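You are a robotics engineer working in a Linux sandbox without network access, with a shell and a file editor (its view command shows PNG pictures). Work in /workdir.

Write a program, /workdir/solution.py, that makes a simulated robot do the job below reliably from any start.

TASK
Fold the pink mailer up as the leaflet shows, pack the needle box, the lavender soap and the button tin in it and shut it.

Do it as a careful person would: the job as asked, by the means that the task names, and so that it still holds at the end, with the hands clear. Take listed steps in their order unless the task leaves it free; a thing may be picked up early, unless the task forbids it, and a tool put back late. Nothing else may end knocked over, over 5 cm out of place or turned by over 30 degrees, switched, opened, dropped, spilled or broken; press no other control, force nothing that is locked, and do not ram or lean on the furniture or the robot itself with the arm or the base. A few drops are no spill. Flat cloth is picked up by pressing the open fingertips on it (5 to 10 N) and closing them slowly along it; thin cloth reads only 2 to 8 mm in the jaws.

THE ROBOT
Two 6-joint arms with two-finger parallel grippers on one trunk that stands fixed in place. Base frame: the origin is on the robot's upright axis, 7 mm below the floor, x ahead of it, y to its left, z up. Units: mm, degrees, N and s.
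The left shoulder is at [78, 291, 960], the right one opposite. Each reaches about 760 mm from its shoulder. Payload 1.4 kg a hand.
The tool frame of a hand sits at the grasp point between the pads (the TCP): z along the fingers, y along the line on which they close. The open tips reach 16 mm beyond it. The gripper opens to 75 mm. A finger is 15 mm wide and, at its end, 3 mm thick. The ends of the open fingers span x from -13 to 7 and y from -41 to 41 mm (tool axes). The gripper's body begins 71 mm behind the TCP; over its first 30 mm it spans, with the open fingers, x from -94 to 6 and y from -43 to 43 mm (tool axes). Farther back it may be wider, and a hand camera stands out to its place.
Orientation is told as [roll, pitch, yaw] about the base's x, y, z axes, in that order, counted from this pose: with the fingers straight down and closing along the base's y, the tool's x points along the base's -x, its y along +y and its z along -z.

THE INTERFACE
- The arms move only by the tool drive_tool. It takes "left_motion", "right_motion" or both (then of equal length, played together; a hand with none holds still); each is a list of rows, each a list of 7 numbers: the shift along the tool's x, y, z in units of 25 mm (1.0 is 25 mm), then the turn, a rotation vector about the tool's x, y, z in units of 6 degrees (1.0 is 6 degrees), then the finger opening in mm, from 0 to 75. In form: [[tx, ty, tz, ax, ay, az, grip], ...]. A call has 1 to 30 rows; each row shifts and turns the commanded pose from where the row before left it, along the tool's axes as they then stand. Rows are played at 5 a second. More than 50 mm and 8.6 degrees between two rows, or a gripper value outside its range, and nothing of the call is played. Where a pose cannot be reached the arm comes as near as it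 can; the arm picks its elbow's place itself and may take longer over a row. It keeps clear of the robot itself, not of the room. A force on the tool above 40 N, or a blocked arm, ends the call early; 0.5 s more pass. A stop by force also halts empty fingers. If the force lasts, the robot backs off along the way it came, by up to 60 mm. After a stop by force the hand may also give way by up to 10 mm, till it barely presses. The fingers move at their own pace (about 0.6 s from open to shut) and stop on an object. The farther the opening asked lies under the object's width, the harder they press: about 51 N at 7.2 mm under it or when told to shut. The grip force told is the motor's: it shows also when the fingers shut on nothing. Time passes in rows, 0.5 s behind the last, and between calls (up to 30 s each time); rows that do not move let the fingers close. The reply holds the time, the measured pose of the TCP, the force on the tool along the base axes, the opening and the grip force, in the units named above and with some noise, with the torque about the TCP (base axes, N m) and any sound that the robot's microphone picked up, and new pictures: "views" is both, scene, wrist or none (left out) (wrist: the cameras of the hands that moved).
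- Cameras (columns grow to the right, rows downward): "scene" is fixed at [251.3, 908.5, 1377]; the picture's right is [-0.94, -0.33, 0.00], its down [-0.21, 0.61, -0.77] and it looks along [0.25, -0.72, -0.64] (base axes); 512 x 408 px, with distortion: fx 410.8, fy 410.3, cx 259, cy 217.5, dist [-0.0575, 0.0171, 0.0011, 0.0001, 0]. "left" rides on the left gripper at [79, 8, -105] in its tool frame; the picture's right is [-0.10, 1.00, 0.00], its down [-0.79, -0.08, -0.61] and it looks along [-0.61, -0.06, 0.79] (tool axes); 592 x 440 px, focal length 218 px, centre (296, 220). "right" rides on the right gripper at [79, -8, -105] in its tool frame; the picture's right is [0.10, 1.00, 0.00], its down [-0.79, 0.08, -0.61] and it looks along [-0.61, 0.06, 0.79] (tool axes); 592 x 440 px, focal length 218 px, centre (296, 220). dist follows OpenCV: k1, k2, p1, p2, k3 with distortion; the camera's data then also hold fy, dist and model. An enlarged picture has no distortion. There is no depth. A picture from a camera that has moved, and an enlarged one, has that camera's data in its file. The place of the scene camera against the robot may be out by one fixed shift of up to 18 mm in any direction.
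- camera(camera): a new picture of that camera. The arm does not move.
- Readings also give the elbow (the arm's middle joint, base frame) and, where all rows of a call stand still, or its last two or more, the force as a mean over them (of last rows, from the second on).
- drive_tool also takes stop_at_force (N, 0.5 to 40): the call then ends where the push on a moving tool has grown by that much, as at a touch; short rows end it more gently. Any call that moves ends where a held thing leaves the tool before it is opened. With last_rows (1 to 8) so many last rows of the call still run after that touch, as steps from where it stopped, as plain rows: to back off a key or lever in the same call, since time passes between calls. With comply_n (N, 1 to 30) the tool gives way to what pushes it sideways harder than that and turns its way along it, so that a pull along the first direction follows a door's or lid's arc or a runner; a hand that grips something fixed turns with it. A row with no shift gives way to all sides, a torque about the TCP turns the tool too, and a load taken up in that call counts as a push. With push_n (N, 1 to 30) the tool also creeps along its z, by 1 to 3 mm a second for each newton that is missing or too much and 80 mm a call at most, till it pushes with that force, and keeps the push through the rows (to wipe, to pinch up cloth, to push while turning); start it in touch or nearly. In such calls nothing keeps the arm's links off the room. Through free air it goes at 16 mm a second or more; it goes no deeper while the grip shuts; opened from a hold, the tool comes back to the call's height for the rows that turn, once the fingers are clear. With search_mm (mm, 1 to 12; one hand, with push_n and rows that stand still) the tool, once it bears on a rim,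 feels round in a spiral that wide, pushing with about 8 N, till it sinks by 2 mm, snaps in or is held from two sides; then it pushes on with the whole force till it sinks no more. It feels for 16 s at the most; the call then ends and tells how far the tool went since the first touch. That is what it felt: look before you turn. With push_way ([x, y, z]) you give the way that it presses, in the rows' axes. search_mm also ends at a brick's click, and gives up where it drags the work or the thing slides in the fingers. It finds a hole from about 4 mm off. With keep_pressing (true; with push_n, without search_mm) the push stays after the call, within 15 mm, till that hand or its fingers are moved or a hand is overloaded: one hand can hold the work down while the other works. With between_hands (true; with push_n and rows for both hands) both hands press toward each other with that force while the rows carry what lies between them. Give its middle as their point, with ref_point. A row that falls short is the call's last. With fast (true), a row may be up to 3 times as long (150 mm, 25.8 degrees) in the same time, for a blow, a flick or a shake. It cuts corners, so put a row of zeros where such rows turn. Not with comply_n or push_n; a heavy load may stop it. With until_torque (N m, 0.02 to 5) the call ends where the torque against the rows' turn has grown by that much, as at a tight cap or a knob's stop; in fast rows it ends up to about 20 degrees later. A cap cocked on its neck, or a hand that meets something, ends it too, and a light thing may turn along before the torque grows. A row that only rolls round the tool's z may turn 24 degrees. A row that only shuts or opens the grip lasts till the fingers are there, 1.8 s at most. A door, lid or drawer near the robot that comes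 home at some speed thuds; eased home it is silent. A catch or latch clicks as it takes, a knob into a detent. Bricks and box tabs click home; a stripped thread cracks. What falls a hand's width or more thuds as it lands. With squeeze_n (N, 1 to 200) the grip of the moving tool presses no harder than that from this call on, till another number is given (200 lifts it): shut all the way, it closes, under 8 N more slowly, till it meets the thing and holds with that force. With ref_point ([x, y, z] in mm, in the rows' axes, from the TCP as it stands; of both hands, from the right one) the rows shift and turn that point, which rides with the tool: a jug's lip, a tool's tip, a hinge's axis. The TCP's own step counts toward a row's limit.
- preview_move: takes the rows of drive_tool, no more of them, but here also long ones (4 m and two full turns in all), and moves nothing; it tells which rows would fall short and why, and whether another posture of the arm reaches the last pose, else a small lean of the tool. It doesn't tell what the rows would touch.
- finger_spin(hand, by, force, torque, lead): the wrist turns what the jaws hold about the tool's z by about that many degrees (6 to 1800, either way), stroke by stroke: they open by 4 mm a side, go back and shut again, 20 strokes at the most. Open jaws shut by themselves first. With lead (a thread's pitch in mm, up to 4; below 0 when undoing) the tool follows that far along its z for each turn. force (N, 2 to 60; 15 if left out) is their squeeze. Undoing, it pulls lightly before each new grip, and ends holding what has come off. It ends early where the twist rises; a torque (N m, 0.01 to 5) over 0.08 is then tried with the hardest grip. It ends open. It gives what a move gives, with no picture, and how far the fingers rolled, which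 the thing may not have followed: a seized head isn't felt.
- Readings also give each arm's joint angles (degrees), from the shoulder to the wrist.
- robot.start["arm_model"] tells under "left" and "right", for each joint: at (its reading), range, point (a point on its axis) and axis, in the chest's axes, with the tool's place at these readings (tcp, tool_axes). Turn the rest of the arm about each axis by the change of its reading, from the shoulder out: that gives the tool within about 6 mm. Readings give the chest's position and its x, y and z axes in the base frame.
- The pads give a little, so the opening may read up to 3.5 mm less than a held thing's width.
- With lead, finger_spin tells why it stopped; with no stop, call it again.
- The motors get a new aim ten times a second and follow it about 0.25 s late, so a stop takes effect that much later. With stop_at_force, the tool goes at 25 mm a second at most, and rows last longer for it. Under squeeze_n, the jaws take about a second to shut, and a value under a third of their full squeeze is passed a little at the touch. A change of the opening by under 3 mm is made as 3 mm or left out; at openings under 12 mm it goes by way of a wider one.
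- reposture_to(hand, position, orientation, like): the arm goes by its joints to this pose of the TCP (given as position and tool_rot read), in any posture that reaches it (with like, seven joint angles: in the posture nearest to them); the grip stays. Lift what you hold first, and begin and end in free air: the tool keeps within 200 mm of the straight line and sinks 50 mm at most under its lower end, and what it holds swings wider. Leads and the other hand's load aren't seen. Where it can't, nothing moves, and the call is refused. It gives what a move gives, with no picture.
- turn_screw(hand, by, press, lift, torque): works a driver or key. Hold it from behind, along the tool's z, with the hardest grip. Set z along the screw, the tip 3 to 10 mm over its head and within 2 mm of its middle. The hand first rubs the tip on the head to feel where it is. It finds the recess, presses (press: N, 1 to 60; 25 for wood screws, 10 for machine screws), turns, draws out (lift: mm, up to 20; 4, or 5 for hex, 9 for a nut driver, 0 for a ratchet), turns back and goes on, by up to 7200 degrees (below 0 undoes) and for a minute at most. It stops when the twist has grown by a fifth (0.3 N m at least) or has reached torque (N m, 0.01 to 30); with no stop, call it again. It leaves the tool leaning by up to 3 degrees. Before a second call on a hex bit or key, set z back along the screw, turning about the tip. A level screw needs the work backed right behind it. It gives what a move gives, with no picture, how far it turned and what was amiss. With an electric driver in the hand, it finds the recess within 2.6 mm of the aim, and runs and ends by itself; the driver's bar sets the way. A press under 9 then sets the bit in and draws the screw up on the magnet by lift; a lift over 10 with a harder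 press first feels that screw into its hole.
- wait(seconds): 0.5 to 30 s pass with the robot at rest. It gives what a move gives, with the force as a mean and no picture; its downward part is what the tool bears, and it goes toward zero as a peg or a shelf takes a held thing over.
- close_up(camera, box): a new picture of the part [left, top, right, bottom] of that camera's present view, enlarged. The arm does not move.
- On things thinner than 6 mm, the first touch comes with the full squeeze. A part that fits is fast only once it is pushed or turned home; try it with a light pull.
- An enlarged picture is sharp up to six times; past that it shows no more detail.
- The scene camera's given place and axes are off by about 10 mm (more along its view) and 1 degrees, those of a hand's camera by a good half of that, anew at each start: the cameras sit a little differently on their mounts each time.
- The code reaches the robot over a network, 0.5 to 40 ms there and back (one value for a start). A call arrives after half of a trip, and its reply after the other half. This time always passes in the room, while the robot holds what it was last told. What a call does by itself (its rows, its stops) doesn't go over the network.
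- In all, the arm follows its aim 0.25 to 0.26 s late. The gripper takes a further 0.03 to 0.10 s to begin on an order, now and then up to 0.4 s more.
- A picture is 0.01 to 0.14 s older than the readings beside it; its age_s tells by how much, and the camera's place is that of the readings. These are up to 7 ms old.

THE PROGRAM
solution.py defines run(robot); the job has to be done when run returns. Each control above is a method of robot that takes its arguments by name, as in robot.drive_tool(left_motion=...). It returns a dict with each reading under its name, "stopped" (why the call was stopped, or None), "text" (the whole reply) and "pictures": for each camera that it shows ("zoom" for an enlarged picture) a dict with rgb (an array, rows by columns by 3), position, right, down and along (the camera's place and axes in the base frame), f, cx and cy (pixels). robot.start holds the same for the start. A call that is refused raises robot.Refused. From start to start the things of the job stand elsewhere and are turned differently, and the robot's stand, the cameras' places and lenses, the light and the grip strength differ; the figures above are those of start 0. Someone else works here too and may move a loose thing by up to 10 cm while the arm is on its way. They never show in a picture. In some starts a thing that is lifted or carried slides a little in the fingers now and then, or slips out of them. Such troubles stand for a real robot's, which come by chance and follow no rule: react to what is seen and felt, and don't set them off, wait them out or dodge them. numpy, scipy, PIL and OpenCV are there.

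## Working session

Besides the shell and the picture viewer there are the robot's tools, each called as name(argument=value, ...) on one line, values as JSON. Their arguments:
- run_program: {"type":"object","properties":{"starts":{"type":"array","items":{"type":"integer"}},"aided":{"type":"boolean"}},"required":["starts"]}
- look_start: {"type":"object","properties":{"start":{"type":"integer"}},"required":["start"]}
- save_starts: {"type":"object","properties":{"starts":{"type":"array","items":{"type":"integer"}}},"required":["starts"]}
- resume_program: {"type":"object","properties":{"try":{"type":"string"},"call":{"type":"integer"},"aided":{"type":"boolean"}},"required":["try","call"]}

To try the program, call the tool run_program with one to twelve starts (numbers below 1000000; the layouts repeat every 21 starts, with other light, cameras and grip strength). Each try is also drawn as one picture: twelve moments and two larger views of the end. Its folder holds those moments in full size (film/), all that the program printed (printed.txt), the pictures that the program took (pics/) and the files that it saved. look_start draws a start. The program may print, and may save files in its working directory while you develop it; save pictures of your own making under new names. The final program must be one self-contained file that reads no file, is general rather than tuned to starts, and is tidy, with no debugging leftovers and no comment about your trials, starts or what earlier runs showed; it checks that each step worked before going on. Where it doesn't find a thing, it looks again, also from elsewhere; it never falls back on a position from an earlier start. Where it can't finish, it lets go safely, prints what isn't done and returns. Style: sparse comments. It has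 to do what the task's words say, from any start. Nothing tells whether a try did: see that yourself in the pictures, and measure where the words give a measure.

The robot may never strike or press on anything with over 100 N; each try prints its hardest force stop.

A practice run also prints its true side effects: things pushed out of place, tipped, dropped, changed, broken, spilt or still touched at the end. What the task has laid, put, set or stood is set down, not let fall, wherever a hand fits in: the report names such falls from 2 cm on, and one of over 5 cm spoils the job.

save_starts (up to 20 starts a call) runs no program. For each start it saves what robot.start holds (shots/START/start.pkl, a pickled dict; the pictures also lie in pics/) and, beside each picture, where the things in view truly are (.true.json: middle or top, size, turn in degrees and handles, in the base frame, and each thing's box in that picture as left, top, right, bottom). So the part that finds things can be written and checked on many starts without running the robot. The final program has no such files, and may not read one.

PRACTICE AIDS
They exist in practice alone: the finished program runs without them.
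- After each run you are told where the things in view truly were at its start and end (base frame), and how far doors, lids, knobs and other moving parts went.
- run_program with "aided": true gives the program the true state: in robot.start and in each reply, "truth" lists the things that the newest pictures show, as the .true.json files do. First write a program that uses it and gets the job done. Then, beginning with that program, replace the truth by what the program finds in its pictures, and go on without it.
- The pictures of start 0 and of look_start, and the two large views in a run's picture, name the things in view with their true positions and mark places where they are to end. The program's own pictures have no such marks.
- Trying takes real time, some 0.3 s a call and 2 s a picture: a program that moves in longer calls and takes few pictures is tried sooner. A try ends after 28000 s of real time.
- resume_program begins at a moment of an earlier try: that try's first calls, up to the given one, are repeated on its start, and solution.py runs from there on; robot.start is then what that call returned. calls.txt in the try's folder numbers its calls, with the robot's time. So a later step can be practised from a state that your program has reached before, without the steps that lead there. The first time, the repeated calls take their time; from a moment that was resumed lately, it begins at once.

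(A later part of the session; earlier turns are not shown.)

```bash
cd /workdir
python3 - <<'EOF'
import re
s=open('src/55_strokes.py').read()
a=s.index('def straddling');b=s.index('def towing')
s=s[:a]+'''def straddling(shape, side, outside, gap, inside):
    """A stroke's point with one fingertip on a side's inner wall and one by its outer wall, some way from the top."""
    near = shape.on(('outer', side), side * (171.4 - outside), -8, -CARD / 2 - gap)[0]
    far, axes = shape.on(('inner', side), side * (178.2 + inside), -8, -CARD / 2)
    return dict(at=(near + far) / 2, grip=min(np.linalg.norm(far - near), 75), options=pinching(far - near),
                touch=[(name, side) for name in ('outer', 'top', 'inner', 'front ear', 'back ear')],
                wish=lambda tools: ((tools[..., 2] @ shape.way(0, 1) - 0.25) / 0.2) ** 2,
                shape=shape, push=2.5 * axes[:, 2], step=8, rows=2)


'''+s[b:]
open('src/55_strokes.py','w').write(s)
s=open('src/70_job.py').read()
a=s.index('            ((55, 12, 56), 8');b=s.index('        plan_of')
s=s[:a]+'''            ((55, 12, 56), 8, 25, 41), ((74, 12, 66), 18, 12, 43), ((87, 12, 76), 20, 0, 45), ((87, 12, 112), 20, 0, 45),
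            ((87, 14, 130), 36, 0, 50), ((87, 26, 136), 46, 0, 55))]
        _, arm, path = self.prepare([points], [(-side * u, -15) for u in (70, 50, 130)])
'''+s[b:]
open('src/70_job.py','w').write(s)
EOF
./build.sh exp/e24.py && python3 exp/dry.py
```

```text
   plan [53, 6] 8 (0, 'right', False)
      [235.4  -8.    0.3] z [-0.7  0.2 -0.6] x [-0.3 -1.  -0. ] [-10.  43. 126.  -5.  48.  18.] -1
      [223.3  -8.    5.6] z [-0.7  0.2 -0.6] x [-0.3 -1.  -0. ] [ -8.  42. 127.  -7.  48.  21.] -1
      [196.5  -8.   56.6] z [-0.7  0.2 -0.6] x [-0.3 -1.  -0. ] [ -3.  31. 129.  -3.  46.  27.] -1
      [164.7  -8.   85.5] z [-0.7  0.2 -0.6] x [-0.3 -1.  -0. ] [  2.  25. 129.  -2.  43.  34.] -1
      [139.5  -8.   69.7] z [-0.8  0.3 -0.5] x [-0.2 -1.  -0.1] [  4.  34. 134. -28.  52.  38.] 72
      [104.1  -8.   73.8] z [-0.7  0.3 -0.7] x [-0.2 -1.  -0.2] [ 14.  28. 129. -13.  36.  38.] 67
      [79.5 -8.  68.9] z [-0.5  0.3 -0.8] x [-0.2 -0.9 -0.3] [ 24.  25. 126.  -7.  18.  41.] 56
      [82.2 -8.  55.2] z [-0.1  0.6 -0.8] x [-0.1 -0.8 -0.6] [ 39.  27. 120.   3. -20.  41.] 41
      [85.1 -8.  39.2] z [-0.1  0.4 -0.9] x [-0.1 -0.9 -0.4] [ 35.  31. 114.  11. -10.  40.] 34
      [89.9 -8.  27.6] z [-0.1  0.5 -0.9] x [-0.  -0.9 -0.5] [ 37.  32. 116.   7. -18.  40.] 23
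== state squeezed call 159
14 roll_side1 
== state roll_side1 call 163
dry ok, sim time 22
```

```bash
cd /workdir && sed -i "s/self.note(arm, 'roll')/self.note(arm, '.roll')/; s/self.note(arm, 'squeeze')/self.note(arm, '.squeeze')/; /plan_of/d" src/70_job.py && ./build.sh exp/e24.py && python3 exp/dry.py
```

```text
   plan [53, 6] 8 (0, 'right', False)
== state squeezed call 159
14 roll_side1 
== state roll_side1 call 163
dry ok, sim time 22
```

resume_program(try="044_start9", call=149, aided=true)

```text
start 9: the program ran to its end; ended at 409 s after 22 calls; force stops 0; side effects: swap box is still touched; swap box right roll is still touched; swap box right inner is still touched; picture: runs/047_start9/film.png
truly, at the start (base frame, mm): pink mailer middle [438.0, -27.0, 732.0], turned -31.0 degrees; needle box middle [362.0, -337.0, 746.0], turned 101.0 degrees; pink mailer inside top [440.0, -24.0, 733.0], turned -31.0 degrees; lavender soap middle [268.0, -349.0, 747.0], turned 92.0 degrees; button tin middle [457.0, -325.0, 747.0], turned 97.0 degrees; narrow cream board middle [362.0, -337.0, 734.0], turned 97.0 degrees; pink mailer left front ear middle [287.0, -43.0, 732.0], turned to -0.0 degrees (shut 90.0, open 0.0); pink mailer left wall top middle [288.0, 64.0, 732.0], turned to 0.0 degrees (shut 90.0, open 0.0); pink mailer left outer wall middle [322.0, 43.0, 732.0], turned to -0.0 degrees (shut 90.0, open 0.0); pink mailer left inner wall middle [255.0, 84.0, 732.0], turned to 0.0 degrees (shut 90.0, open 0.0); pink mailer front wall middle [389.0, -107.0, 732.0], turned to 0.0 degrees (shut 90.0, open 0.0); pink mailer left back ear middle [383.0, 113.0, 732.0], turned to 0.0 degrees (shut 90.0, open 0.0); pink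 mailer right front ear middle [493.0, -168.0, 732.0], turned to -0.0 degrees (shut 90.0, open 0.0); pink mailer back wall middle [486.0, 52.0, 732.0], turned to -0.0 degrees (shut 90.0, open 0.0); pink mailer left lid wing middle [436.0, 189.0, 732.0], turned to 0.0 degrees (shut 90.0, open 0.0); pink mailer right outer wall middle [553.0, -98.0, 732.0], turned to -0.0 degrees (shut 90.0, open 0.0)
truly, at the end (base frame, mm): pink mailer middle [426.0, 29.0, 732.0], turned -94.0 degrees; needle box middle [332.0, -343.0, 746.0], turned 101.0 degrees; pink mailer inside top [430.0, 29.0, 733.0], turned -94.0 degrees; lavender soap middle [268.0, -349.0, 747.0], turned 92.0 degrees; button tin middle [457.0, -325.0, 747.0], turned 97.0 degrees; pink mailer right wall top middle [418.0, -81.0, 807.0], turned to 17.4 degrees (shut 90.0, open 0.0); pink mailer right inner wall middle [421.0, -45.0, 809.0], turned to 84.6 degrees (shut 90.0, open 0.0); pink mailer right front ear middle [381.0, -64.0, 771.0], turned to 86.8 degrees (shut 90.0, open 0.0); pink mailer front wall middle [363.0, 34.0, 767.0], turned to 78.5 degrees (shut 90.0, open 0.0); pink mailer right outer wall middle [419.0, -75.0, 768.0], turned to 80.0 degrees (shut 90.0, open 0.0); pink mailer left front ear middle [379.0, 152.0, 768.0], turned to 17.1 degrees (shut 90.0, open 0.0); pink mailer left outer wall middle [436.0, 164.0, 732.0], turned to 0.0 degrees (shut 90.0, open 0.0); pink mailer left back ear middle [488.0, 128.0, 774.0], turned to 71.8 degrees (shut 90.0, open 0.0); pink mailer right back ear middle [472.0, -72.0, 775.0], turned to 83.8 degrees (shut 90.0, open 0.0); pink mailer back wall middle [502.0, 24.0, 763.0], turned to 59.2 degrees (shut 90.0, open 0.0); pink mailer left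 wall top middle [439.0, 203.0, 732.0], turned to -0.4 degrees (shut 90.0, open 0.0)
truly, parts that move: pink mailer left front ear turns from 90 (shut) to 0 (open) degrees: -0 at the start, -0 to 17.1 on the way, 17.1 at the end; pink mailer left wall top turns from 90 (shut) to 0 (open) degrees: 0 at the start, -0.4 to 0 on the way, -0.4 at the end; pink mailer left outer wall turns from 90 (shut) to 0 (open) degrees: -0 at the start, -0 to -0 on the way, 0 at the end; pink mailer left inner wall turns from 90 (shut) to 0 (open) degrees: 0 at the start, 0 to 0 on the way, 0 at the end; pink mailer front wall turns from 90 (shut) to 0 (open) degrees: 0 at the start, 0 to 80.4 on the way, 78.5 at the end; pink mailer left back ear turns from 90 (shut) to 0 (open) degrees: 0 at the start, 0 to 71.8 on the way, 71.8 at the end; pink mailer right front ear turns from 90 (shut) to 0 (open) degrees: -0 at the start, -0 to 93.7 on the way, 86.8 at the end; pink mailer back wall turns from 90 (shut) to 0 (open) degrees: -0 at the start, -0 to 59.2 on the way, 59.2 at the end
   plan [53, 6] 8 (0, 'right', False)
4 .roll r [163.9  -8.   84.7] e [-0.8 -0.  -0.8] F [ 2.7  0.3 -2.5]  T [426, 29, 732] y-94 front=80 back=58 fe-=17 be-=72 fe+=81 be+=76 o+=35 t+=10 i+=51
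6 .roll r [138.2 -14.4  65.1] e [-1.4 -6.4 -4.6] F [1.8 0.3 2.6] w72.8 T [426, 29, 732] y-94 o+=60 i+=54
8 .roll r [ 99.5 -11.2  74.6] e [-4.6 -3.2  0.8] F [ 0.9 -0.7 -1.8] w67.0 T [426, 29, 732] y-94 front=79 fe+=88 be+=87 o+=86 i+=50
10 .roll r [ 87.9 -10.   76.5] e [ 8.4 -2.   7.6] F [11.2 -3.1  8.2] w57.9 T [426, 29, 732] y-94 fe+=94 be+=91 o+=91 t+=12 i+=55
12 .roll r [ 82.1 -16.7  49.3] e [-0.1 -8.7 -6. ] F [ 3.7 -3.4  2.6] w40.8 T [426, 29, 732] y-94 fe+=89 be+=88 o+=88 t+=22 i+=112
14 .roll r [ 85.4 -11.1  41.8] e [ 0.3 -3.1  2.5] F [ 1.4 -5.2  5.7] w34.6 T [426, 29, 732] y-94 i+=119
16 .roll r [ 86.1 -12.2  40.5] e [-3.8 -4.2 12.9] F [ 1.1 -3.  17.3] w31.9 T [426, 29, 732] y-94 t+=28 i+=118
18 .squeeze r [ 87.4 -12.   40.2] e [-2.4 -4.  12.6] F [ 0.5 -6.3 15.1] w29.5 T [426, 29, 732] y-94 t+=33 i+=116
== state squeezed call 167
22 roll_side1 T [426, 29, 732] y-94 fe+=87 be+=84 o+=80 t+=17 i+=85
== state roll_side1 call 171
```

```bash
cd /workdir && python3 mont.py v/a.png 3 0.8 $(ls runs/047_start9/pics/*right.png | tail -7 | head -6)
```

```text
(no output)
```

View /workdir/v/a.png

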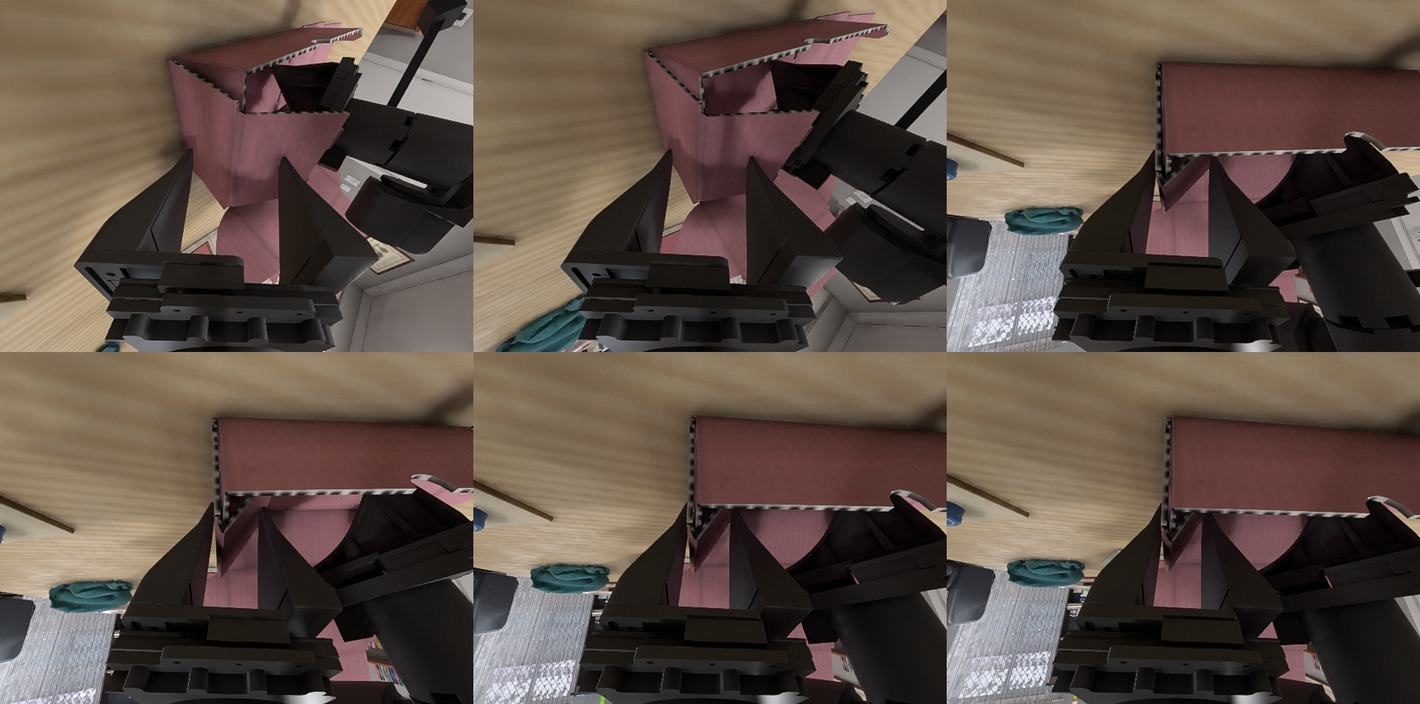

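```bash
cd /workdir
python3 - <<'EOF'
s=open('src/55_strokes.py').read()
a=s.index('def prying')
s=s[:a]+'''def poking(shapes, panel, spot, force):
    """A stroke that pushes a panel on through some shapes with the very fingertips."""
    def point(shape, gap, push):
        place, axes = shape.on(panel, *spot, -CARD / 2 - gap)
        return dict(at=lambda tools: place - axes[:, 2] * thickness(tools, axes[:, 2]), shape=shape,
                    push=push * axes[:, 2], step=10)

    return [point(shapes[0], 14, 0), point(shapes[0], 1, 0)] + [point(shape, 1, force) for shape in shapes[1:]]


'''+s[a:]
open('src/55_strokes.py','w').write(s)

s=open('src/60_work.py').read()
a=s.index('    def let_go');b=s.index('    def best_hold')
s=s[:a]+'''    def let_go(self):
        if self.holder:
            arm, self.holder = self.holder, None
            tip, axes = arm.aim
            self.rig.move(arm, dict(push=0 * Z, grip=self.opening, rows=2),
                          dict(at=tip + 10 * Z - (12 + 1.5 * self.opening) * axes[:, 2]))

'''+s[b:]
a=s.index('    def prepare');b=s.index('    def follow')
s=s[:a]+'''    def prepare(self, strokes, holds):
        """Set the holding hand down for one of some strokes; returns its number, the free hand and its path."""
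        number, arm, path, hold = self.share(strokes, holds)
        if hold:
            self.let_go()
            other, (point,) = self.rig.other(arm), hold
            if jostling(np.array(sweep(other, hold)), self.planner.body(arm)).max() > -10:
                self.park(arm)
            self.opening, near = point.get('grip', 0), point['at'] + 18 * Z
            above = solve(other.side, near - 1.5 * self.opening * point['axes'][:, 2], point['axes'])[0]
            pinch = [dict(at=near, step=12), dict(grip=0, rows=7)] if self.opening else []
            self.rig.move(other, *self.travel(other, above, self.opening), *pinch, dict(at=point['at'], step=5),
                          dict(push=point['push'], rows=3), squeeze_n=10)
            self.holder = other
        return number, arm, path

    def pins(self, spots, force=14):
        """Holds that press the shut fingertips on some spots of the flat card."""
        return [dict(at=self.mailer.at(*spot, CARD / 2), push=-force * Z, shape=self.mailer, wish=upright)
                for spot in spots]

'''+s[b:]
s=s.replace("self.holder = None\n\n    def travel","self.holder, self.opening = None, 0\n\n    def travel")
open('src/60_work.py','w').write(s)

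s=open('src/70_job.py').read()
s=s.replace("self.prepare(strokes, spots, 26)","self.prepare(strokes, self.pins(spots, 26))").replace("self.prepare(strokes, spots, hold)","self.prepare(strokes, self.pins(spots, hold))")
s=s.replace("[shoving(shapes, (ear, (side * 128, v * 123), (0, v)), 2, reach=25)]","[poking(shapes, ear, (side * 134, v * 82), 2)]")
s=s.replace("        _, arm, path = self.prepare([points], [(-side * u, -15) for u in (70, 50, 130)])\n","""        _, arm, path = self.prepare([points], [clasping(self.mailer, -side)])
        self.note(self.holder, '.hold')
        self.note(self.holder, 'hold')
        keep(self, 'clasped')
""")
s=s.replace("            return self.mailer.folded(dict(zip(creases, values)))","            return self.mailer.folded(dict(zip(creases, values), front=92, back=92))")
open('src/70_job.py','w').write(s)

s=open('src/55_strokes.py').read()
a=s.index('def towing')
s=s[:a]+'''def clasping(shape, side):
    """A hold that takes both ears of a side and strokes them down, which keeps their walls upright."""
    return dict(at=shape.at(side * 95, 0, 5), options=pinching(shape.way(1, 0)), grip=40, push=-12 * Z, shape=shape,
                wish=lambda tools: (tools @ vec(0.35, 0, 0.94) @ shape.way(0, 1) / 0.08) ** 2,
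                touch=[(name, side) for name in ('front ear', 'back ear', 'outer')])


'''+s[a:]
open('src/55_strokes.py','w').write(s)
s=open('exp/dbg.py').read()
s=s.replace("bias=H.bias,twist=H.twist)","bias=H.bias,twist=H.twist,opening=H.opening)").replace("    H.bias=more.get(","    H.opening=more.get('opening',0)\n    H.bias=more.get(")
open('exp/dbg.py','w').write(s)
EOF
cat > exp/e25.py <<'EOF'
def run(robot):
    rig,H,m=resume(robot,'041_start9/tow')
    for side in (-1,1):
        for wall in ('back','front'):
            step(H,'fold_ear',wall,side,dry={(wall+' ear',side):78})
    step(H,'start_side',1,dry={('inner',1):29})
    step(H,'roll_side',1)
EOF
./build.sh exp/e25.py && time python3 exp/dry.py
```

```text
   plan [9, '-'] 13 (0, 'left', True)
7 fold_earb- 
== state fold_earb- call 99
   plan [2, 80] -3 (0, 'left', False)
13 fold_earf- 
== state fold_earf- call 105
   plan ['-', 8] 12 (0, 'right', True)
23 fold_earb1 
== state fold_earb1 call 115
   plan [22, 2] -3 (0, 'right', False)
29 fold_earf1 
== state fold_earf1 call 121
   plan ['-', 7] 2 (0, 'right', False)
36 start_side1 
== state start_side1 call 128
   plan ['-', '-'] 90 ()Traceback (most recent call last):
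  File "/workdir/exp/dry.py", line 28, in <module>
    run(fake);print('dry ok, sim time',round(fake.t))
    ~~~^^^^^^
  File "<string>", line 1342, in run
  File "<string>", line 1330, in step
  File "<string>", line 1229, in roll_side
  File "<string>", line 1118, in prepare
  File "<string>", line 1113, in share
Trouble: the hands do not reach

real	0m5.841s
user	0m8.931s
sys	0m0.136s
```

```bash
cd /workdir && python3 - <<'EOF'
s=open('src/55_strokes.py').read()
s=s.replace('''        place, axes = shape.on(panel, *spot, -CARD / 2 - gap)
        return dict(at=lambda tools: place - axes[:, 2] * thickness(tools, axes[:, 2]), shape=shape,
                    push=push * axes[:, 2], step=10)

    return [point(shapes[0], 14, 0), point(shapes[0], 1, 0)] + [point(shape, 1, force) for shape in shapes[1:]]''','''        place, axes = shape.on(panel, *spot)
        way = axes[:, 2] * np.sign(force)
        return dict(at=lambda tools: place - way * (thickness(tools, way) + CARD / 2 + gap), shape=shape,
                    push=push * way, step=10)

    return [point(shapes[0], 14, 0)] + [point(shape, 1, abs(force) * min(i, 1)) for i, shape in enumerate(shapes)]''')
open('src/55_strokes.py','w').write(s)
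s=open('src/70_job.py').read()
a=s.index('    def roll_side')
s=s[:a]+'''    def open_lid(self, side):
        shapes = [self.mailer.folded(dict(lid=angle, front=92, back=92)) for angle in angles(self.mailer['lid'], -45)]
        strokes = [poking(shapes, 'lid', (side * 50, 222), -1.2)]
        for point in strokes[0]:
            point['shape'] = point['shape'].folded({('wing', -side): -60})
        _, arm, path = self.prepare(strokes, [clasping(self.mailer, -side)])
        self.note(self.holder, '.hold')
        self.note(self.holder, 'hold')
        keep(self, 'clasped')
        self.rig.move(self.holder, dict(rows=3), squeeze_n=30)
        self.follow(arm, path[:2])
        for point in path[2:]:
            self.rig.move(arm, point)
            self.note(arm, 'lid')
        self.rig.move(arm, dict(rows=12), *[dict(point, push=0 * Z, step=20) for point in path[::-1]])

'''+s[a:]
s=s.replace("""        self.note(self.holder, '.hold')
        self.note(self.holder, 'hold')
        keep(self, 'clasped')
        self.follow(arm, path[:-7])""","        self.follow(arm, path[:-7])")
open('src/70_job.py','w').write(s)
EOF
cat > exp/e25.py <<'EOF'
def run(robot):
    rig,H,m=resume(robot,'041_start9/tow')
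    for side in (-1,1):
        for wall in ('back','front'):
            step(H,'fold_ear',wall,side,dry={(wall+' ear',side):78})
    step(H,'start_side',1,dry={('inner',1):29})
    step(H,'open_lid',1,dry={'lid':-5})
    if DRY: step(H,'roll_side',1)
EOF
./build.sh exp/e25.py && time python3 exp/dry.py | tail -9
```

```text
23 fold_earb1 
== state fold_earb1 call 115
   plan [22, 2] -3 (0, 'right', False)
29 fold_earf1 
== state fold_earf1 call 121
   plan ['-', 7] 2 (0, 'right', False)
36 start_side1 
== state start_side1 call 128
   plan [0, 0] 90 ()Traceback (most recent call last):
  File "/workdir/exp/dry.py", line 28, in <module>
    run(fake);print('dry ok, sim time',round(fake.t))
    ~~~^^^^^^
  File "<string>", line 1356, in run
  File "<string>", line 1344, in step
  File "<string>", line 1223, in open_lid
  File "<string>", line 1119, in prepare
  File "<string>", line 1114, in share
Trouble: the hands do not reach

real	0m5.768s
user	0m9.029s
sys	0m0.131s
```

```bash
cd /workdir && cat > /tmp/t1.py <<'EOF'
exec(open('/workdir/exp/off.py').read())
rig,more,d=offline(41,'tow');m=Mailer(more['m']);P=Planner(rig,m.table)
for back,lid,front in((70,22,75),(92,22,92),(92,0,92),(92,-20,92)):
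  s=m.folded({'back':back,'lid':lid,'front':front,**{(w+' ear',k):80 for w in('front','back') for k in(-1,1)}})
  for h in (5,23,45):
    out=[]
    for lean in range(0,51,5):
        z=s.way(0,sin(lean),-cos(lean));A=attitude(z,s.way(0,-1))
        q,sl=solve('left',s.at(-95,0,h),A);pts=balls('left',q,10)
        skip=[(n,-1) for n in('front ear','back ear','outer')]+['floor']
        g=[(s.distance(pts,[k for k in NAMES if k!=n])-BALL_RADIUS).min() for n in NAMES if n not in skip]
        n=[n for n in NAMES if n not in skip][int(np.argmin(g))]
        out.append(f'{lean}:{min(g):.0f}{short(n)[0]}')
    print(back,lid,h,' '.join(out))
EOF
python3 /tmp/t1.py; cat build.sh
```

```text
70 22 5 0:-19t 5:-35t 10:-31t 15:-14t 20:4t 25:20f 30:20f 35:14f 40:6f 45:-1f 50:-8f
70 22 23 0:-18t 5:-34t 10:-32t 15:-14t 20:3t 25:20f 30:20f 35:20f 40:18f 45:10f 50:2f
70 22 45 0:-17t 5:-33t 10:-33t 15:-15t 20:3t 25:20f 30:20f 35:20f 40:20f 45:20f 50:20f
92 22 5 0:-21w 5:-30w 10:-32w 15:-22t 20:-10t 25:-23t 30:-39t 35:-27t 40:-10t 45:-8f 50:-12f
92 22 23 0:-14w 5:-23w 10:-32w 15:-25w 20:-16t 25:-15t 30:-31t 35:-34t 40:-17t 45:-5f 50:-12f
92 22 45 0:-12w 5:-14w 10:-22w 15:-24l 20:-19t 25:-9t 30:-19t 35:-24t 40:-15t 45:-0t 50:6f
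92 0 5 0:-24w 5:-12w 10:-24t 15:-41t 20:-23t 25:-5t 30:4f 35:-3f 40:-9f 45:-8f 50:-12f
92 0 23 0:-24w 5:-13w 10:-24t 15:-41t 20:-24t 25:-6t 30:7l 35:8f 40:1f 45:-5f 50:-12f
92 0 45 0:-25w 5:-14w 10:-23t 15:-40t 20:-25t 25:-7t 30:6l 35:15l 40:16f 45:11f 50:6f
92 -20 5 0:-33t 5:-32t 10:-14t 15:-10l 20:-0l 25:9l 30:4f 35:-3f 40:-9f 45:-8f 50:-12f
92 -20 23 0:-38t 5:-27t 10:-13l 15:-4l 20:5l 25:14l 30:14f 35:8f 40:1f 45:-5f 50:-12f
92 -20 45 0:-38t 5:-20t 10:-6l 15:3l 20:12l 25:20f 30:20f 35:20f 40:16f 45:11f 50:6f
#!/bin/bash
cd /workdir; cat src/*.py exp/dbg.py > /tmp/l.py
if [ -z "$1" ]; then cat src/*.py > solution.py; else cat /tmp/l.py "$@" > solution.py; fi
python3 -m py_compile solution.py
```

```bash
cd /workdir && cat > exp/e26.py <<'EOF'
def run(robot):
    rig,H,m=resume(robot,'047_start9/squeezed')
    for k,v in (('outer',88),('top',33),('inner',116)): m[k,1]=v
    H.let_go();arm=rig.left
    shapes=[m.folded(dict(lid=a)) for a in angles(16,-55)]
    c,path=H.planner.stroke(arm,poking(shapes,'lid',(-60,215),-1.5),H.planner.body(rig.right));print(c)
    H.follow(arm,path[:2])
    for p in path[2:]:
        rig.move(arm,p);H.note(arm,'lid')
    rig.move(arm,dict(rows=12),*[dict(p,push=0*Z,step=20) for p in path[::-1]])
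    peek(H,'after');keep(H,'lidback')
EOF
./build.sh exp/e26.py && python3 exp/dry.py
```

```text
0.3489706920900443
10 after 
== state lidback call 177
dry ok, sim time 13
```

resume_program(try="047_start9", call=167, aided=true)

```text
start 9: the program ran to its end; ended at 423 s after 14 calls; force stops 0; side effects: swap box right side is still touched; swap box right inner is still touched; picture: runs/048_start9/film.png
truly, at the start (base frame, mm): pink mailer middle [438.0, -27.0, 732.0], turned -31.0 degrees; needle box middle [362.0, -337.0, 746.0], turned 101.0 degrees; pink mailer inside top [440.0, -24.0, 733.0], turned -31.0 degrees; lavender soap middle [268.0, -349.0, 747.0], turned 92.0 degrees; button tin middle [457.0, -325.0, 747.0], turned 97.0 degrees; narrow cream board middle [362.0, -337.0, 734.0], turned 97.0 degrees; pink mailer left front ear middle [287.0, -43.0, 732.0], turned to -0.0 degrees (shut 90.0, open 0.0); pink mailer left wall top middle [288.0, 64.0, 732.0], turned to 0.0 degrees (shut 90.0, open 0.0); pink mailer left outer wall middle [322.0, 43.0, 732.0], turned to -0.0 degrees (shut 90.0, open 0.0); pink mailer left inner wall middle [255.0, 84.0, 732.0], turned to 0.0 degrees (shut 90.0, open 0.0); pink mailer front wall middle [389.0, -107.0, 732.0], turned to 0.0 degrees (shut 90.0, open 0.0); pink mailer left back ear middle [383.0, 113.0, 732.0], turned to 0.0 degrees (shut 90.0, open 0.0); pink mailer right front ear middle [493.0, -168.0, 732.0], turned to -0.0 degrees (shut 90.0, open 0.0); pink mailer back wall middle [486.0, 52.0, 732.0], turned to -0.0 degrees (shut 90.0, open 0.0); pink mailer left lid wing middle [436.0, 189.0, 732.0], turned to 0.0 degrees (shut 90.0, open 0.0); pink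 mailer right outer wall middle [553.0, -98.0, 732.0], turned to -0.0 degrees (shut 90.0, open 0.0)
truly, at the end (base frame, mm): pink mailer middle [436.0, 29.0, 732.0], turned -95.0 degrees; pink mailer inside top [440.0, 29.0, 733.0], turned -95.0 degrees; lavender soap middle [268.0, -349.0, 747.0], turned 92.0 degrees; button tin middle [457.0, -325.0, 747.0], turned 97.0 degrees; pink mailer right front ear middle [390.0, -63.0, 771.0], turned to 89.4 degrees (shut 90.0, open 0.0); pink mailer right inner wall middle [430.0, -51.0, 776.0], turned to 115.4 degrees (shut 90.0, open 0.0); pink mailer right outer wall middle [428.0, -69.0, 769.0], turned to 89.7 degrees (shut 90.0, open 0.0); pink mailer right wall top middle [428.0, -67.0, 807.0], turned to 42.8 degrees (shut 90.0, open 0.0); pink mailer right back ear middle [479.0, -70.0, 775.0], turned to 89.7 degrees (shut 90.0, open 0.0); pink mailer front wall middle [372.0, 34.0, 767.0], turned to 78.5 degrees (shut 90.0, open 0.0); pink mailer left lid wing middle [583.0, 132.0, 823.0], turned to -0.7 degrees (shut 90.0, open 0.0); pink mailer lid middle [574.0, 18.0, 824.0], turned to -31.4 degrees (shut 90.0, open 0.0); pink mailer left back ear middle [496.0, 127.0, 774.0], turned to 71.8 degrees (shut 90.0, open 0.0); pink mailer back wall middle [510.0, 23.0, 764.0], turned to 61.5 degrees (shut 90.0, open 0.0); pink mailer tuck flap middle [650.0, 12.0, 868.0], turned to 0.6 degrees (shut 90.0, open 0.0); pink mailer right lid wing middle [565.0, -96.0, 823.0], turned to -0.0 degrees (shut 90.0, open 0.0)
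truly, parts that move: pink mailer left front ear turns from 90 (shut) to 0 (open) degrees: -0 at the start, -0 to 17.1 on the way, 17.1 at the end; pink mailer left wall top turns from 90 (shut) to 0 (open) degrees: 0 at the start, -0.4 to 0 on the way, -0.4 at the end; pink mailer left outer wall turns from 90 (shut) to 0 (open) degrees: -0 at the start, -0 to -0 on the way, 0 at the end; pink mailer left inner wall turns from 90 (shut) to 0 (open) degrees: 0 at the start, 0 to 0 on the way, 0 at the end; pink mailer front wall turns from 90 (shut) to 0 (open) degrees: 0 at the start, 0 to 80.4 on the way, 78.5 at the end; pink mailer left back ear turns from 90 (shut) to 0 (open) degrees: 0 at the start, 0 to 71.8 on the way, 71.8 at the end; pink mailer right front ear turns from 90 (shut) to 0 (open) degrees: -0 at the start, -0 to 93.7 on the way, 89.4 at the end; pink mailer back wall turns from 90 (shut) to 0 (open) degrees: -0 at the start, -0 to 61.5 on the way, 61.5 at the end
0.3489706920900443
4 lid l [-57.3 138.7 130.5] e [ 2.7 -2.8 -3.3] F [-1.2 -6.5  0.1]  T [436, 29, 732] y-94 front=78 back=60 lid=4 be-=72 fe+=90 be+=90 o+=90 t+=40 i+=115
6 lid l [-57.3 160.4 115.7] e [ 2.7 -1.  -0.3] F [-2.2 -6.6  2.3]  T [436, 29, 732] y-94 lid=-18
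8 lid l [-57.1 173.3  96.4] e [ 2.9 -1.1  2.5] F [-1.4 -6.9  4.6]  T [436, 29, 732] y-95 lid=-37 t+=41
10 lid l [-56.1 182.1  73.7] e [3.9 1.8 4.5] F [-0.9 -5.5  4.3]  T [436, 29, 732] y-95 lid=-57
14 after T [436, 29, 732] y-95 lid=-31 t+=43
== state lidback call 181
```

```bash
cd /workdir
python3 - <<'EOF'
s=open('src/70_job.py').read()
s=s.replace('''        strokes = [poking(shapes, 'lid', (side * 50, 222), -1.2)]
        for point in strokes[0]:
            point['shape'] = point['shape'].folded({('wing', -side): -60})
        _, arm, path = self.prepare(strokes, [clasping(self.mailer, -side)])''','''        _, arm, path = self.prepare([poking(shapes, 'lid', (side * 60, 218), -1.4)], [clasping(shapes[-1], -side)])''').replace("angles(self.mailer['lid'], -45)","angles(self.mailer['lid'], -55)")
open('src/70_job.py','w').write(s)
s=open('src/60_work.py').read()
s=s.replace("[dict(hold, later=shapes)]","[{'later': shapes, **hold}]")
open('src/60_work.py','w').write(s)
s=open('src/55_strokes.py').read()
s=s.replace('''                wish=lambda tools: (tools @ vec(0.35, 0, 0.94) @ shape.way(0, 1) / 0.08) ** 2,
                touch=''','''                wish=lambda tools: (tools @ vec(0.35, 0, 0.94) @ shape.way(0, 1) / 0.08) ** 2, later=(),
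                touch=''')
open('src/55_strokes.py','w').write(s)
EOF
sed -i "s/dry={'lid':-5}/dry={'lid':-30}/" exp/e25.py; ./build.sh exp/e25.py && time python3 exp/dry.py | tail -9
```

```text
   plan [0, 1] 2 (0, 'right', True)
== state clasped call 131
50 open_lid1 
== state open_lid1 call 142
   plan [74, 6] 7 (0, 'right', True)
== state squeezed call 154
66 roll_side1 
== state roll_side1 call 158
dry ok, sim time 140
real	0m7.228s
user	0m11.195s
sys	0m0.191s
```

```bash
cd /workdir && python3 - <<'EOF'
s=open('src/60_work.py').read()
s=s.replace("0, shapes, [])[0]","0, shapes, [],\n                                             holds[0].get('touch', ()))[0]")
open('src/60_work.py','w').write(s)
EOF
sed -i "s/    if DRY: step(H,'roll_side',1)/    step(H,'roll_side',1)/" exp/e25.py; ./build.sh exp/e25.py && time python3 exp/dry.py | tail -9
```

```text
   plan [0, 1] 2 (0, 'right', True)
== state clasped call 131
50 open_lid1 
== state open_lid1 call 142
   plan [74, 6] 7 (0, 'right', True)
== state squeezed call 154
66 roll_side1 
== state roll_side1 call 158
dry ok, sim time 140
real	0m7.560s
user	0m11.948s
sys	0m0.144s
```

```bash
cd /workdir && sed -i "s/^                    best = (cost + more, number, arm, beside, None) if beside else best/&\n                    print('kept', lack, cost)  # DEBUG2/" src/60_work.py && ./build.sh exp/e25.py && python3 exp/dry.py | tail -7; sed -i '/DEBUG2/d' src/60_work.py
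```

```text
== state open_lid1 call 142
kept 11.587347030639648 6.1834102450074635
   plan [74, 6] 7 (0, 'right', True)
== state squeezed call 154
66 roll_side1 
== state roll_side1 call 158
dry ok, sim time 140
```

```bash
cd /workdir && python3 - <<'EOF'
s=open('src/60_work.py').read()
a=s.index("                lack = self.planner.crowding");b=s.index("                if least + more < best[0]:")
s=s[:a]+'''                q = solve(other.side, *other.aim)[0][None]
                now, later = (max(self.planner.crowding(other, q, 0, each, [])[0], 0)
                              for each in ([points[0]['shape']], shapes))
                more = max(later ** 2 - now ** 2, 0) / 2 - 5
'''+s[b:]
open('src/60_work.py','w').write(s)
EOF
./build.sh exp/e25.py && python3 exp/dry.py | tail -7
```

```text
50 open_lid1 
== state open_lid1 call 142
   plan [74, 6] 1 (0, 'right', False)
== state squeezed call 152
64 roll_side1 
== state roll_side1 call 156
dry ok, sim time 135
```

resume_program(try="041_start9", call=92, aided=true)

```text
start 9: the program crashed; ended at 384 s after 60 calls; force stops 0; side effects: swap box is still touched; swap box left front ear is still touched; picture: runs/049_start9/film.png
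truly, at the start (base frame, mm): pink mailer middle [438.0, -27.0, 732.0], turned -31.0 degrees; needle box middle [362.0, -337.0, 746.0], turned 101.0 degrees; pink mailer inside top [440.0, -24.0, 733.0], turned -31.0 degrees; lavender soap middle [268.0, -349.0, 747.0], turned 92.0 degrees; button tin middle [457.0, -325.0, 747.0], turned 97.0 degrees; narrow cream board middle [362.0, -337.0, 734.0], turned 97.0 degrees; pink mailer left front ear middle [287.0, -43.0, 732.0], turned to -0.0 degrees (shut 90.0, open 0.0); pink mailer left wall top middle [288.0, 64.0, 732.0], turned to 0.0 degrees (shut 90.0, open 0.0); pink mailer left outer wall middle [322.0, 43.0, 732.0], turned to -0.0 degrees (shut 90.0, open 0.0); pink mailer left inner wall middle [255.0, 84.0, 732.0], turned to 0.0 degrees (shut 90.0, open 0.0); pink mailer front wall middle [389.0, -107.0, 732.0], turned to 0.0 degrees (shut 90.0, open 0.0); pink mailer left back ear middle [383.0, 113.0, 732.0], turned to 0.0 degrees (shut 90.0, open 0.0); pink mailer right front ear middle [493.0, -168.0, 732.0], turned to -0.0 degrees (shut 90.0, open 0.0); pink mailer back wall middle [486.0, 52.0, 732.0], turned to -0.0 degrees (shut 90.0, open 0.0); pink mailer left lid wing middle [436.0, 189.0, 732.0], turned to 0.0 degrees (shut 90.0, open 0.0); pink mailer right outer wall middle [553.0, -98.0, 732.0], turned to -0.0 degrees (shut 90.0, open 0.0)
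truly, at the end (base frame, mm): pink mailer middle [410.0, 36.0, 732.0], turned -85.0 degrees; needle box middle [362.0, -337.0, 746.0], turned 101.0 degrees; pink mailer inside top [414.0, 36.0, 733.0], turned -85.0 degrees; lavender soap middle [268.0, -349.0, 747.0], turned 92.0 degrees; button tin middle [457.0, -325.0, 747.0], turned 97.0 degrees; pink mailer left outer wall middle [397.0, 170.0, 732.0], turned to 0.0 degrees (shut 90.0, open 0.0); pink mailer left front ear middle [358.0, 126.0, 773.0], turned to 89.8 degrees (shut 90.0, open 0.0); pink mailer left back ear middle [468.0, 160.0, 766.0], turned to 21.5 degrees (shut 90.0, open 0.0); pink mailer left wall top middle [394.0, 210.0, 732.0], turned to -0.4 degrees (shut 90.0, open 0.0); pink mailer front wall middle [342.0, 29.0, 766.0], turned to 71.5 degrees (shut 90.0, open 0.0); pink mailer right front ear middle [374.0, -62.0, 773.0], turned to 92.4 degrees (shut 90.0, open 0.0); pink mailer back wall middle [487.0, 42.0, 762.0], turned to 55.1 degrees (shut 90.0, open 0.0); pink mailer left inner wall middle [390.0, 249.0, 732.0], turned to 0.4 degrees (shut 90.0, open 0.0); pink mailer right back ear middle [474.0, -56.0, 775.0], turned to 85.8 degrees (shut 90.0, open 0.0); pink mailer right lid wing middle [533.0, -68.0, 844.0], turned to -0.0 degrees (shut 90.0, open 0.0); pink mailer lid middle [523.0, 46.0, 844.0], turned to 18.6 degrees (shut 90.0, open 0.0)
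truly, parts that move: pink mailer left front ear turns from 90 (shut) to 0 (open) degrees: -0 at the start, -0.5 to 160.2 on the way, 89.8 at the end; pink mailer left wall top turns from 90 (shut) to 0 (open) degrees: 0 at the start, -0.4 to 0 on the way, -0.4 at the end; pink mailer left outer wall turns from 90 (shut) to 0 (open) degrees: -0 at the start, -0 to -0 on the way, 0 at the end; pink mailer left inner wall turns from 90 (shut) to 0 (open) degrees: 0 at the start, 0 to 0.4 on the way, 0.4 at the end; pink mailer front wall turns from 90 (shut) to 0 (open) degrees: 0 at the start, 0 to 77.1 on the way, 71.5 at the end; pink mailer left back ear turns from 90 (shut) to 0 (open) degrees: 0 at the start, -0.4 to 29.2 on the way, 21.5 at the end; pink mailer right front ear turns from 90 (shut) to 0 (open) degrees: -0 at the start, -0.5 to 161.9 on the way, 92.4 at the end; pink mailer back wall turns from 90 (shut) to 0 (open) degrees: -0 at the start, -0 to 74.7 on the way, 55.1 at the end
earf- call 107
   plan ['-', 11] 11 (0, 'right', True)
21 top r [65.4 48.1 28.8] e [-0.6  3.2 -5.8] F [ 2.6 -5.2  2.1]  T [416, 34, 732] y-88 back=56 be+=152
25 fold_earb1 T [416, 34, 732] y-88 be+=87
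== state fold_earb1 call 117
   plan [15, 3] -2 (0, 'right', False)
28 top r [ 63.8 -54.6  29.8] e [ -3.2 -11.4  -5.1] F [2.1 1.7 3. ]  T [416, 34, 732] y-88 fe+=162
32 fold_earf1 T [416, 34, 732] y-88 fe+=93
== state fold_earf1 call 124
   plan ['-', 7] 2 (0, 'right', False)
36 top r [201.7   1.5  66.2] e [ 2.7  1.5 -8.5] F [ 4.9 -4.3  3.9]  T [417, 36, 732] y-88 t+=14 i+=57
40 start_side1 T [417, 36, 732] y-88 t+=1 i+=26
== state start_side1 call 132
   plan [0, 0] 2 (0, 'right', True)
43 .hold l [-95.2  -1.7   1.7] e [-0.2 -1.7 -3.3] F [ 0.5  0.8 12.3]  T [410, 36, 732] y-85 front=72 back=58 fe-=90
44 hold l [-95.2  -1.7   1.7] e [-0.2 -1.7 -3.3] F [ 0.5  0.8 12.3]  T [410, 36, 732] y-85 
== state clasped call 136
48 lid r [ 59.   45.1 167.6] e [-1.   5.2  7.2] F [ 2.6 -3.6  1.4]  T [410, 36, 732] y-85 
50 lid r [ 61.   67.6 164.6] e [1.  4.  3.6] F [ 2.9 -3.5  1.1]  T [410, 36, 732] y-85 
52 lid r [ 60.9  88.  154.3] e [ 0.9  1.5 -1. ] F [ 2.9 -4.5  1.9]  T [410, 36, 732] y-85 
54 lid r [ 62.2 105.8 137.2] e [ 2.2 -1.2 -6.5] F [ 2.2 -5.5  2.1]  T [410, 36, 732] y-85 lid=20
56 lid r [ 62.6 119.9 116.3] e [  2.6  -3.3 -11.6] F [ 1.7 -4.9  1.3]  T [410, 36, 732] y-85 back=50
60 open_lid1 T [410, 36, 732] y-85 back=55
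== state open_lid1 call 152
   plan ['-', '-'] 90 ()
Traceback (most recent call last):
  File "solution.py", line 1356, in run
    step(H,'roll_side',1)
    ~~~~^^^^^^^^^^^^^^^^^
  File "solution.py", line 1343, in step
    name=f+''.join(str(x)[0] for x in a);getattr(H,f)(*a);peek(H,name);keep(H,name)
                                         ~~~~~~~~~~~~^^^^
  File "solution.py", line 1245, in roll_side
    _, arm, path = self.prepare([points], [clasping(self.mailer, -side)])
                   ~~~~~~~~~~~~^^^^^^^^^^^^^^^^^^^^^^^^^^^^^^^^^^^^^^^^^^
  File "solution.py", line 1121, in prepare
    number, arm, path, hold = self.share(strokes, holds)
                              ~~~~~~~~~~^^^^^^^^^^^^^^^^
  File "solution.py", line 1116, in share
    raise Trouble('the hands do not reach')
<run_path>.Trouble: the hands do not reach
```

```bash
cd /workdir && head -9 runs/049_start9/printed.txt; ls runs/049_start9/pics/*.png | head -12; P=runs/049_start9/pics; python3 mont.py v/a.png 3 0.8 $(ls $P/*scene.png | head -1) $(ls $P/*left.png | head -2)
```

```text
   plan [9, '-'] 13 (0, 'left', True)
4 top l [-66.7  48.3  34.5] e [-0.5 10.4  2.8] F [-1.8 -2.8  1.6]  T [416, 34, 732] y-88 front=77 back=63 lid=22 be-=19
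8 fold_earb- T [416, 34, 732] y-88 be-=21
== state fold_earb- call 100
   plan [2, 75] -3 (0, 'left', False)
11 top l [-66.1 -46.4  26.9] e [  1.1 -11.   -4.1] F [-1.7  0.9  0.9]  T [416, 34, 732] y-88 front=64 fe-=160
15 fold_earf- T [416, 34, 732] y-88 fe-=92
== state fold_earf- call 107
   plan ['-', 11] 11 (0, 'right', True)
runs/049_start9/pics/125_right.png
runs/049_start9/pics/130_scene.png
runs/049_start9/pics/132_scene.png
runs/049_start9/pics/133_left.png
runs/049_start9/pics/134_right.png
runs/049_start9/pics/137_scene.png
runs/049_start9/pics/139_scene.png
runs/049_start9/pics/140_left.png
runs/049_start9/pics/141_right.png
runs/049_start9/pics/148_scene.png
runs/049_start9/pics/150_scene.png
runs/049_start9/pics/151_left.png
```

View /workdir/v/a.png

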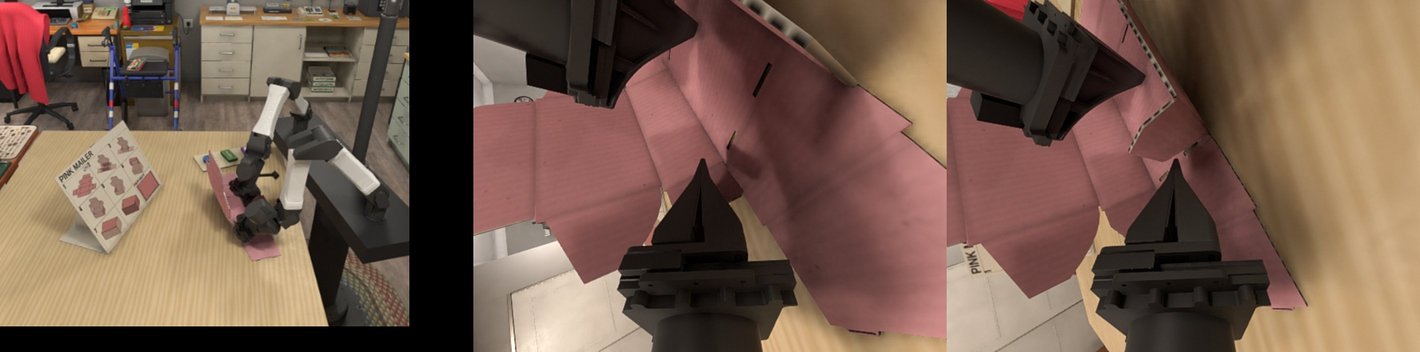

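```bash
cd /workdir
cat > exp/e27.py <<'EOF'
def run(robot):
    rig,H,m=resume(robot,'041_start9/tow')
    ear=('back ear',-1)
    shapes=[m.folded({ear:a}) for a in angles(0,140,25)]
    _,arm,path=H.prepare([poking(shapes,ear,(-134,82),2)],H.pins([(u,-15) for u in (50,75,20,130)]))
    plan_of(H,path)
    H.follow(arm,path[:1]);H.note(arm,'.')
    for p in path[1:5]: rig.move(arm,p);H.note(arm,'.')
EOF
./build.sh exp/e27.py && python3 exp/dry.py
```

```text
   plan [9, '-'] 13 (0, 'left', True)
      [-134.    85.1   18.5] z [ 0.9 -0.  -0.5] x [ 0.1 -1.   0.2] [  3.  73.  63.  49. -60. -10.] -1
      [-134.    72.5   22. ] z [ 0.9 -0.  -0.5] x [ 0.1 -1.   0.2] [  3.  69.  69.  46. -60. -10.] -1
      [-132.9   53.    27.4] z [ 0.9 -0.  -0.5] x [ 0.1 -1.   0.2] [  3.  65.  78.  42. -60. -10.] -1
      [-123.8   37.8   31.6] z [ 0.9 -0.  -0.5] x [ 0.1 -1.   0.2] [  2.  61.  85.  36. -60. -12.] -1
      [-110.6   28.8   34.1] z [ 0.8  0.2 -0.5] x [ 0.4 -0.9  0.2] [  1.  49. 113.  -6. -57. -43.] -1
      [-94.7  25.7  35. ] z [ 0.7  0.4 -0.5] x [ 0.6 -0.8  0.2] [ -3.  46. 131. -40. -46. -68.] -1
      [-79.   29.   34.1] z [ 0.7  0.4 -0.5] x [ 0.6 -0.8  0.2] [ -6.  47. 130. -42. -44. -71.] -1
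      [-66.2  37.9  31.6] z [ 0.7  0.4 -0.5] x [ 0.6 -0.8  0.2] [ -8.  48. 127. -42. -43. -72.] -1
dry ok, sim time 14
```

resume_program(try="041_start9", call=92, aided=true)

```text
start 9: the program ran to its end; ended at 287 s after 11 calls; force stops 0; side effects: swap box is still touched; picture: runs/050_start9/film.png
truly, at the start (base frame, mm): pink mailer middle [438.0, -27.0, 732.0], turned -31.0 degrees; needle box middle [362.0, -337.0, 746.0], turned 101.0 degrees; pink mailer inside top [440.0, -24.0, 733.0], turned -31.0 degrees; lavender soap middle [268.0, -349.0, 747.0], turned 92.0 degrees; button tin middle [457.0, -325.0, 747.0], turned 97.0 degrees; narrow cream board middle [362.0, -337.0, 734.0], turned 97.0 degrees; pink mailer left front ear middle [287.0, -43.0, 732.0], turned to -0.0 degrees (shut 90.0, open 0.0); pink mailer left wall top middle [288.0, 64.0, 732.0], turned to 0.0 degrees (shut 90.0, open 0.0); pink mailer left outer wall middle [322.0, 43.0, 732.0], turned to -0.0 degrees (shut 90.0, open 0.0); pink mailer left inner wall middle [255.0, 84.0, 732.0], turned to 0.0 degrees (shut 90.0, open 0.0); pink mailer front wall middle [389.0, -107.0, 732.0], turned to 0.0 degrees (shut 90.0, open 0.0); pink mailer left back ear middle [383.0, 113.0, 732.0], turned to 0.0 degrees (shut 90.0, open 0.0); pink mailer right front ear middle [493.0, -168.0, 732.0], turned to -0.0 degrees (shut 90.0, open 0.0); pink mailer back wall middle [486.0, 52.0, 732.0], turned to -0.0 degrees (shut 90.0, open 0.0); pink mailer left lid wing middle [436.0, 189.0, 732.0], turned to 0.0 degrees (shut 90.0, open 0.0); pink mailer right outer wall middle [553.0, -98.0, 732.0], turned to -0.0 degrees (shut 90.0, open 0.0)
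truly, at the end (base frame, mm): pink mailer middle [416.0, 34.0, 732.0], turned -88.0 degrees; needle box middle [362.0, -337.0, 746.0], turned 101.0 degrees; pink mailer inside top [420.0, 34.0, 733.0], turned -88.0 degrees; lavender soap middle [268.0, -349.0, 747.0], turned 92.0 degrees; button tin middle [457.0, -325.0, 747.0], turned 97.0 degrees; pink mailer left outer wall middle [412.0, 169.0, 732.0], turned to 0.0 degrees (shut 90.0, open 0.0); pink mailer front wall middle [351.0, 32.0, 767.0], turned to 77.1 degrees (shut 90.0, open 0.0); pink mailer left back ear middle [466.0, 152.0, 769.0], turned to 29.0 degrees (shut 90.0, open 0.0); pink mailer left front ear middle [348.0, 152.0, 766.0], turned to -0.5 degrees (shut 90.0, open 0.0); pink mailer left wall top middle [411.0, 208.0, 732.0], turned to -0.4 degrees (shut 90.0, open 0.0); pink mailer back wall middle [482.0, 36.0, 767.0], turned to 74.5 degrees (shut 90.0, open 0.0); pink mailer left inner wall middle [410.0, 248.0, 732.0], turned to 0.4 degrees (shut 90.0, open 0.0); pink mailer left lid wing middle [483.0, 150.0, 856.0], turned to -0.7 degrees (shut 90.0, open 0.0); pink mailer right front ear middle [355.0, -88.0, 766.0], turned to -0.5 degrees (shut 90.0, open 0.0); pink mailer right outer wall middle [420.0, -101.0, 732.0], turned to 0.0 degrees (shut 90.0, open 0.0); pink mailer right back ear middle [485.0, -85.0, 766.0], turned to -0.4 degrees (shut 90.0, open 0.0)
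truly, parts that move: pink mailer left front ear turns from 90 (shut) to 0 (open) degrees: -0 at the start, -0.5 to -0 on the way, -0.5 at the end; pink mailer left wall top turns from 90 (shut) to 0 (open) degrees: 0 at the start, -0.4 to 0 on the way, -0.4 at the end; pink mailer left outer wall turns from 90 (shut) to 0 (open) degrees: -0 at the start, -0 to -0 on the way, 0 at the end; pink mailer left inner wall turns from 90 (shut) to 0 (open) degrees: 0 at the start, 0 to 0.4 on the way, 0.4 at the end; pink mailer front wall turns from 90 (shut) to 0 (open) degrees: 0 at the start, 0 to 77.1 on the way, 77.1 at the end; pink mailer left back ear turns from 90 (shut) to 0 (open) degrees: 0 at the start, -0.4 to 60.5 on the way, 29 at the end; pink mailer right front ear turns from 90 (shut) to 0 (open) degrees: -0 at the start, -0.5 to -0 on the way, -0.5 at the end; pink mailer back wall turns from 90 (shut) to 0 (open) degrees: -0 at the start, -0 to 78.6 on the way, 74.5 at the end
   plan [9, '-'] 13 (0, 'left', True)
      [-134.    85.1   18.5] z [ 0.9 -0.  -0.5] x [ 0.1 -1.   0.2] [  3.  73.  63.  49. -60. -10.] -1
      [-134.    72.5   22. ] z [ 0.9 -0.  -0.5] x [ 0.1 -1.   0.2] [  3.  69.  69.  46. -60. -10.] -1
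      [-132.9   53.    27.4] z [ 0.9 -0.  -0.5] x [ 0.1 -1.   0.2] [  3.  65.  78.  42. -60. -10.] -1
      [-123.8   37.8   31.6] z [ 0.9 -0.  -0.5] x [ 0.1 -1.   0.2] [  2.  61.  85.  36. -60. -12.] -1
      [-110.6   28.8   34.1] z [ 0.8  0.2 -0.5] x [ 0.4 -0.9  0.2] [  1.  49. 113.  -6. -57. -43.] -1
      [-94.7  25.7  35. ] z [ 0.7  0.4 -0.5] x [ 0.6 -0.8  0.2] [ -3.  46. 131. -40. -46. -68.] -1
      [-79.   29.   34.1] z [ 0.7  0.4 -0.5] x [ 0.6 -0.8  0.2] [ -6.  47. 130. -42. -44. -71.] -1
      [-66.2  37.9  31.6] z [ 0.7  0.4 -0.5] x [ 0.6 -0.8  0.2] [ -8.  48. 127. -42. -43. -72.] -1
3 . l [-135.9   84.8   15.3] e [-1.9 -0.3 -3.2] F [ 0.6 -5.6  1.9]  T [416, 34, 732] y-88 front=77 back=74 lid=22
5 . l [-135.1   71.7   19.5] e [-1.1 -0.8 -2.5] F [-2.5  6.9 -3.5]  T [416, 34, 732] y-88 be-=7
7 . l [-133.6   49.9   26.3] e [-0.7 -3.1 -1.1] F [-3.5  5.4 -3.9]  T [416, 34, 732] y-88 back=79 be-=35
9 . l [-122.3   32.3   30. ] e [ 1.5 -5.5 -1.7] F [-3.2  5.1 -3.4]  T [416, 34, 732] y-88 be-=60
11 . l [-106.1   12.    31.4] e [  4.4 -16.7  -2.7] F [-1.2  3.4 -3.4]  T [416, 34, 732] y-88 back=74 be-=29
```

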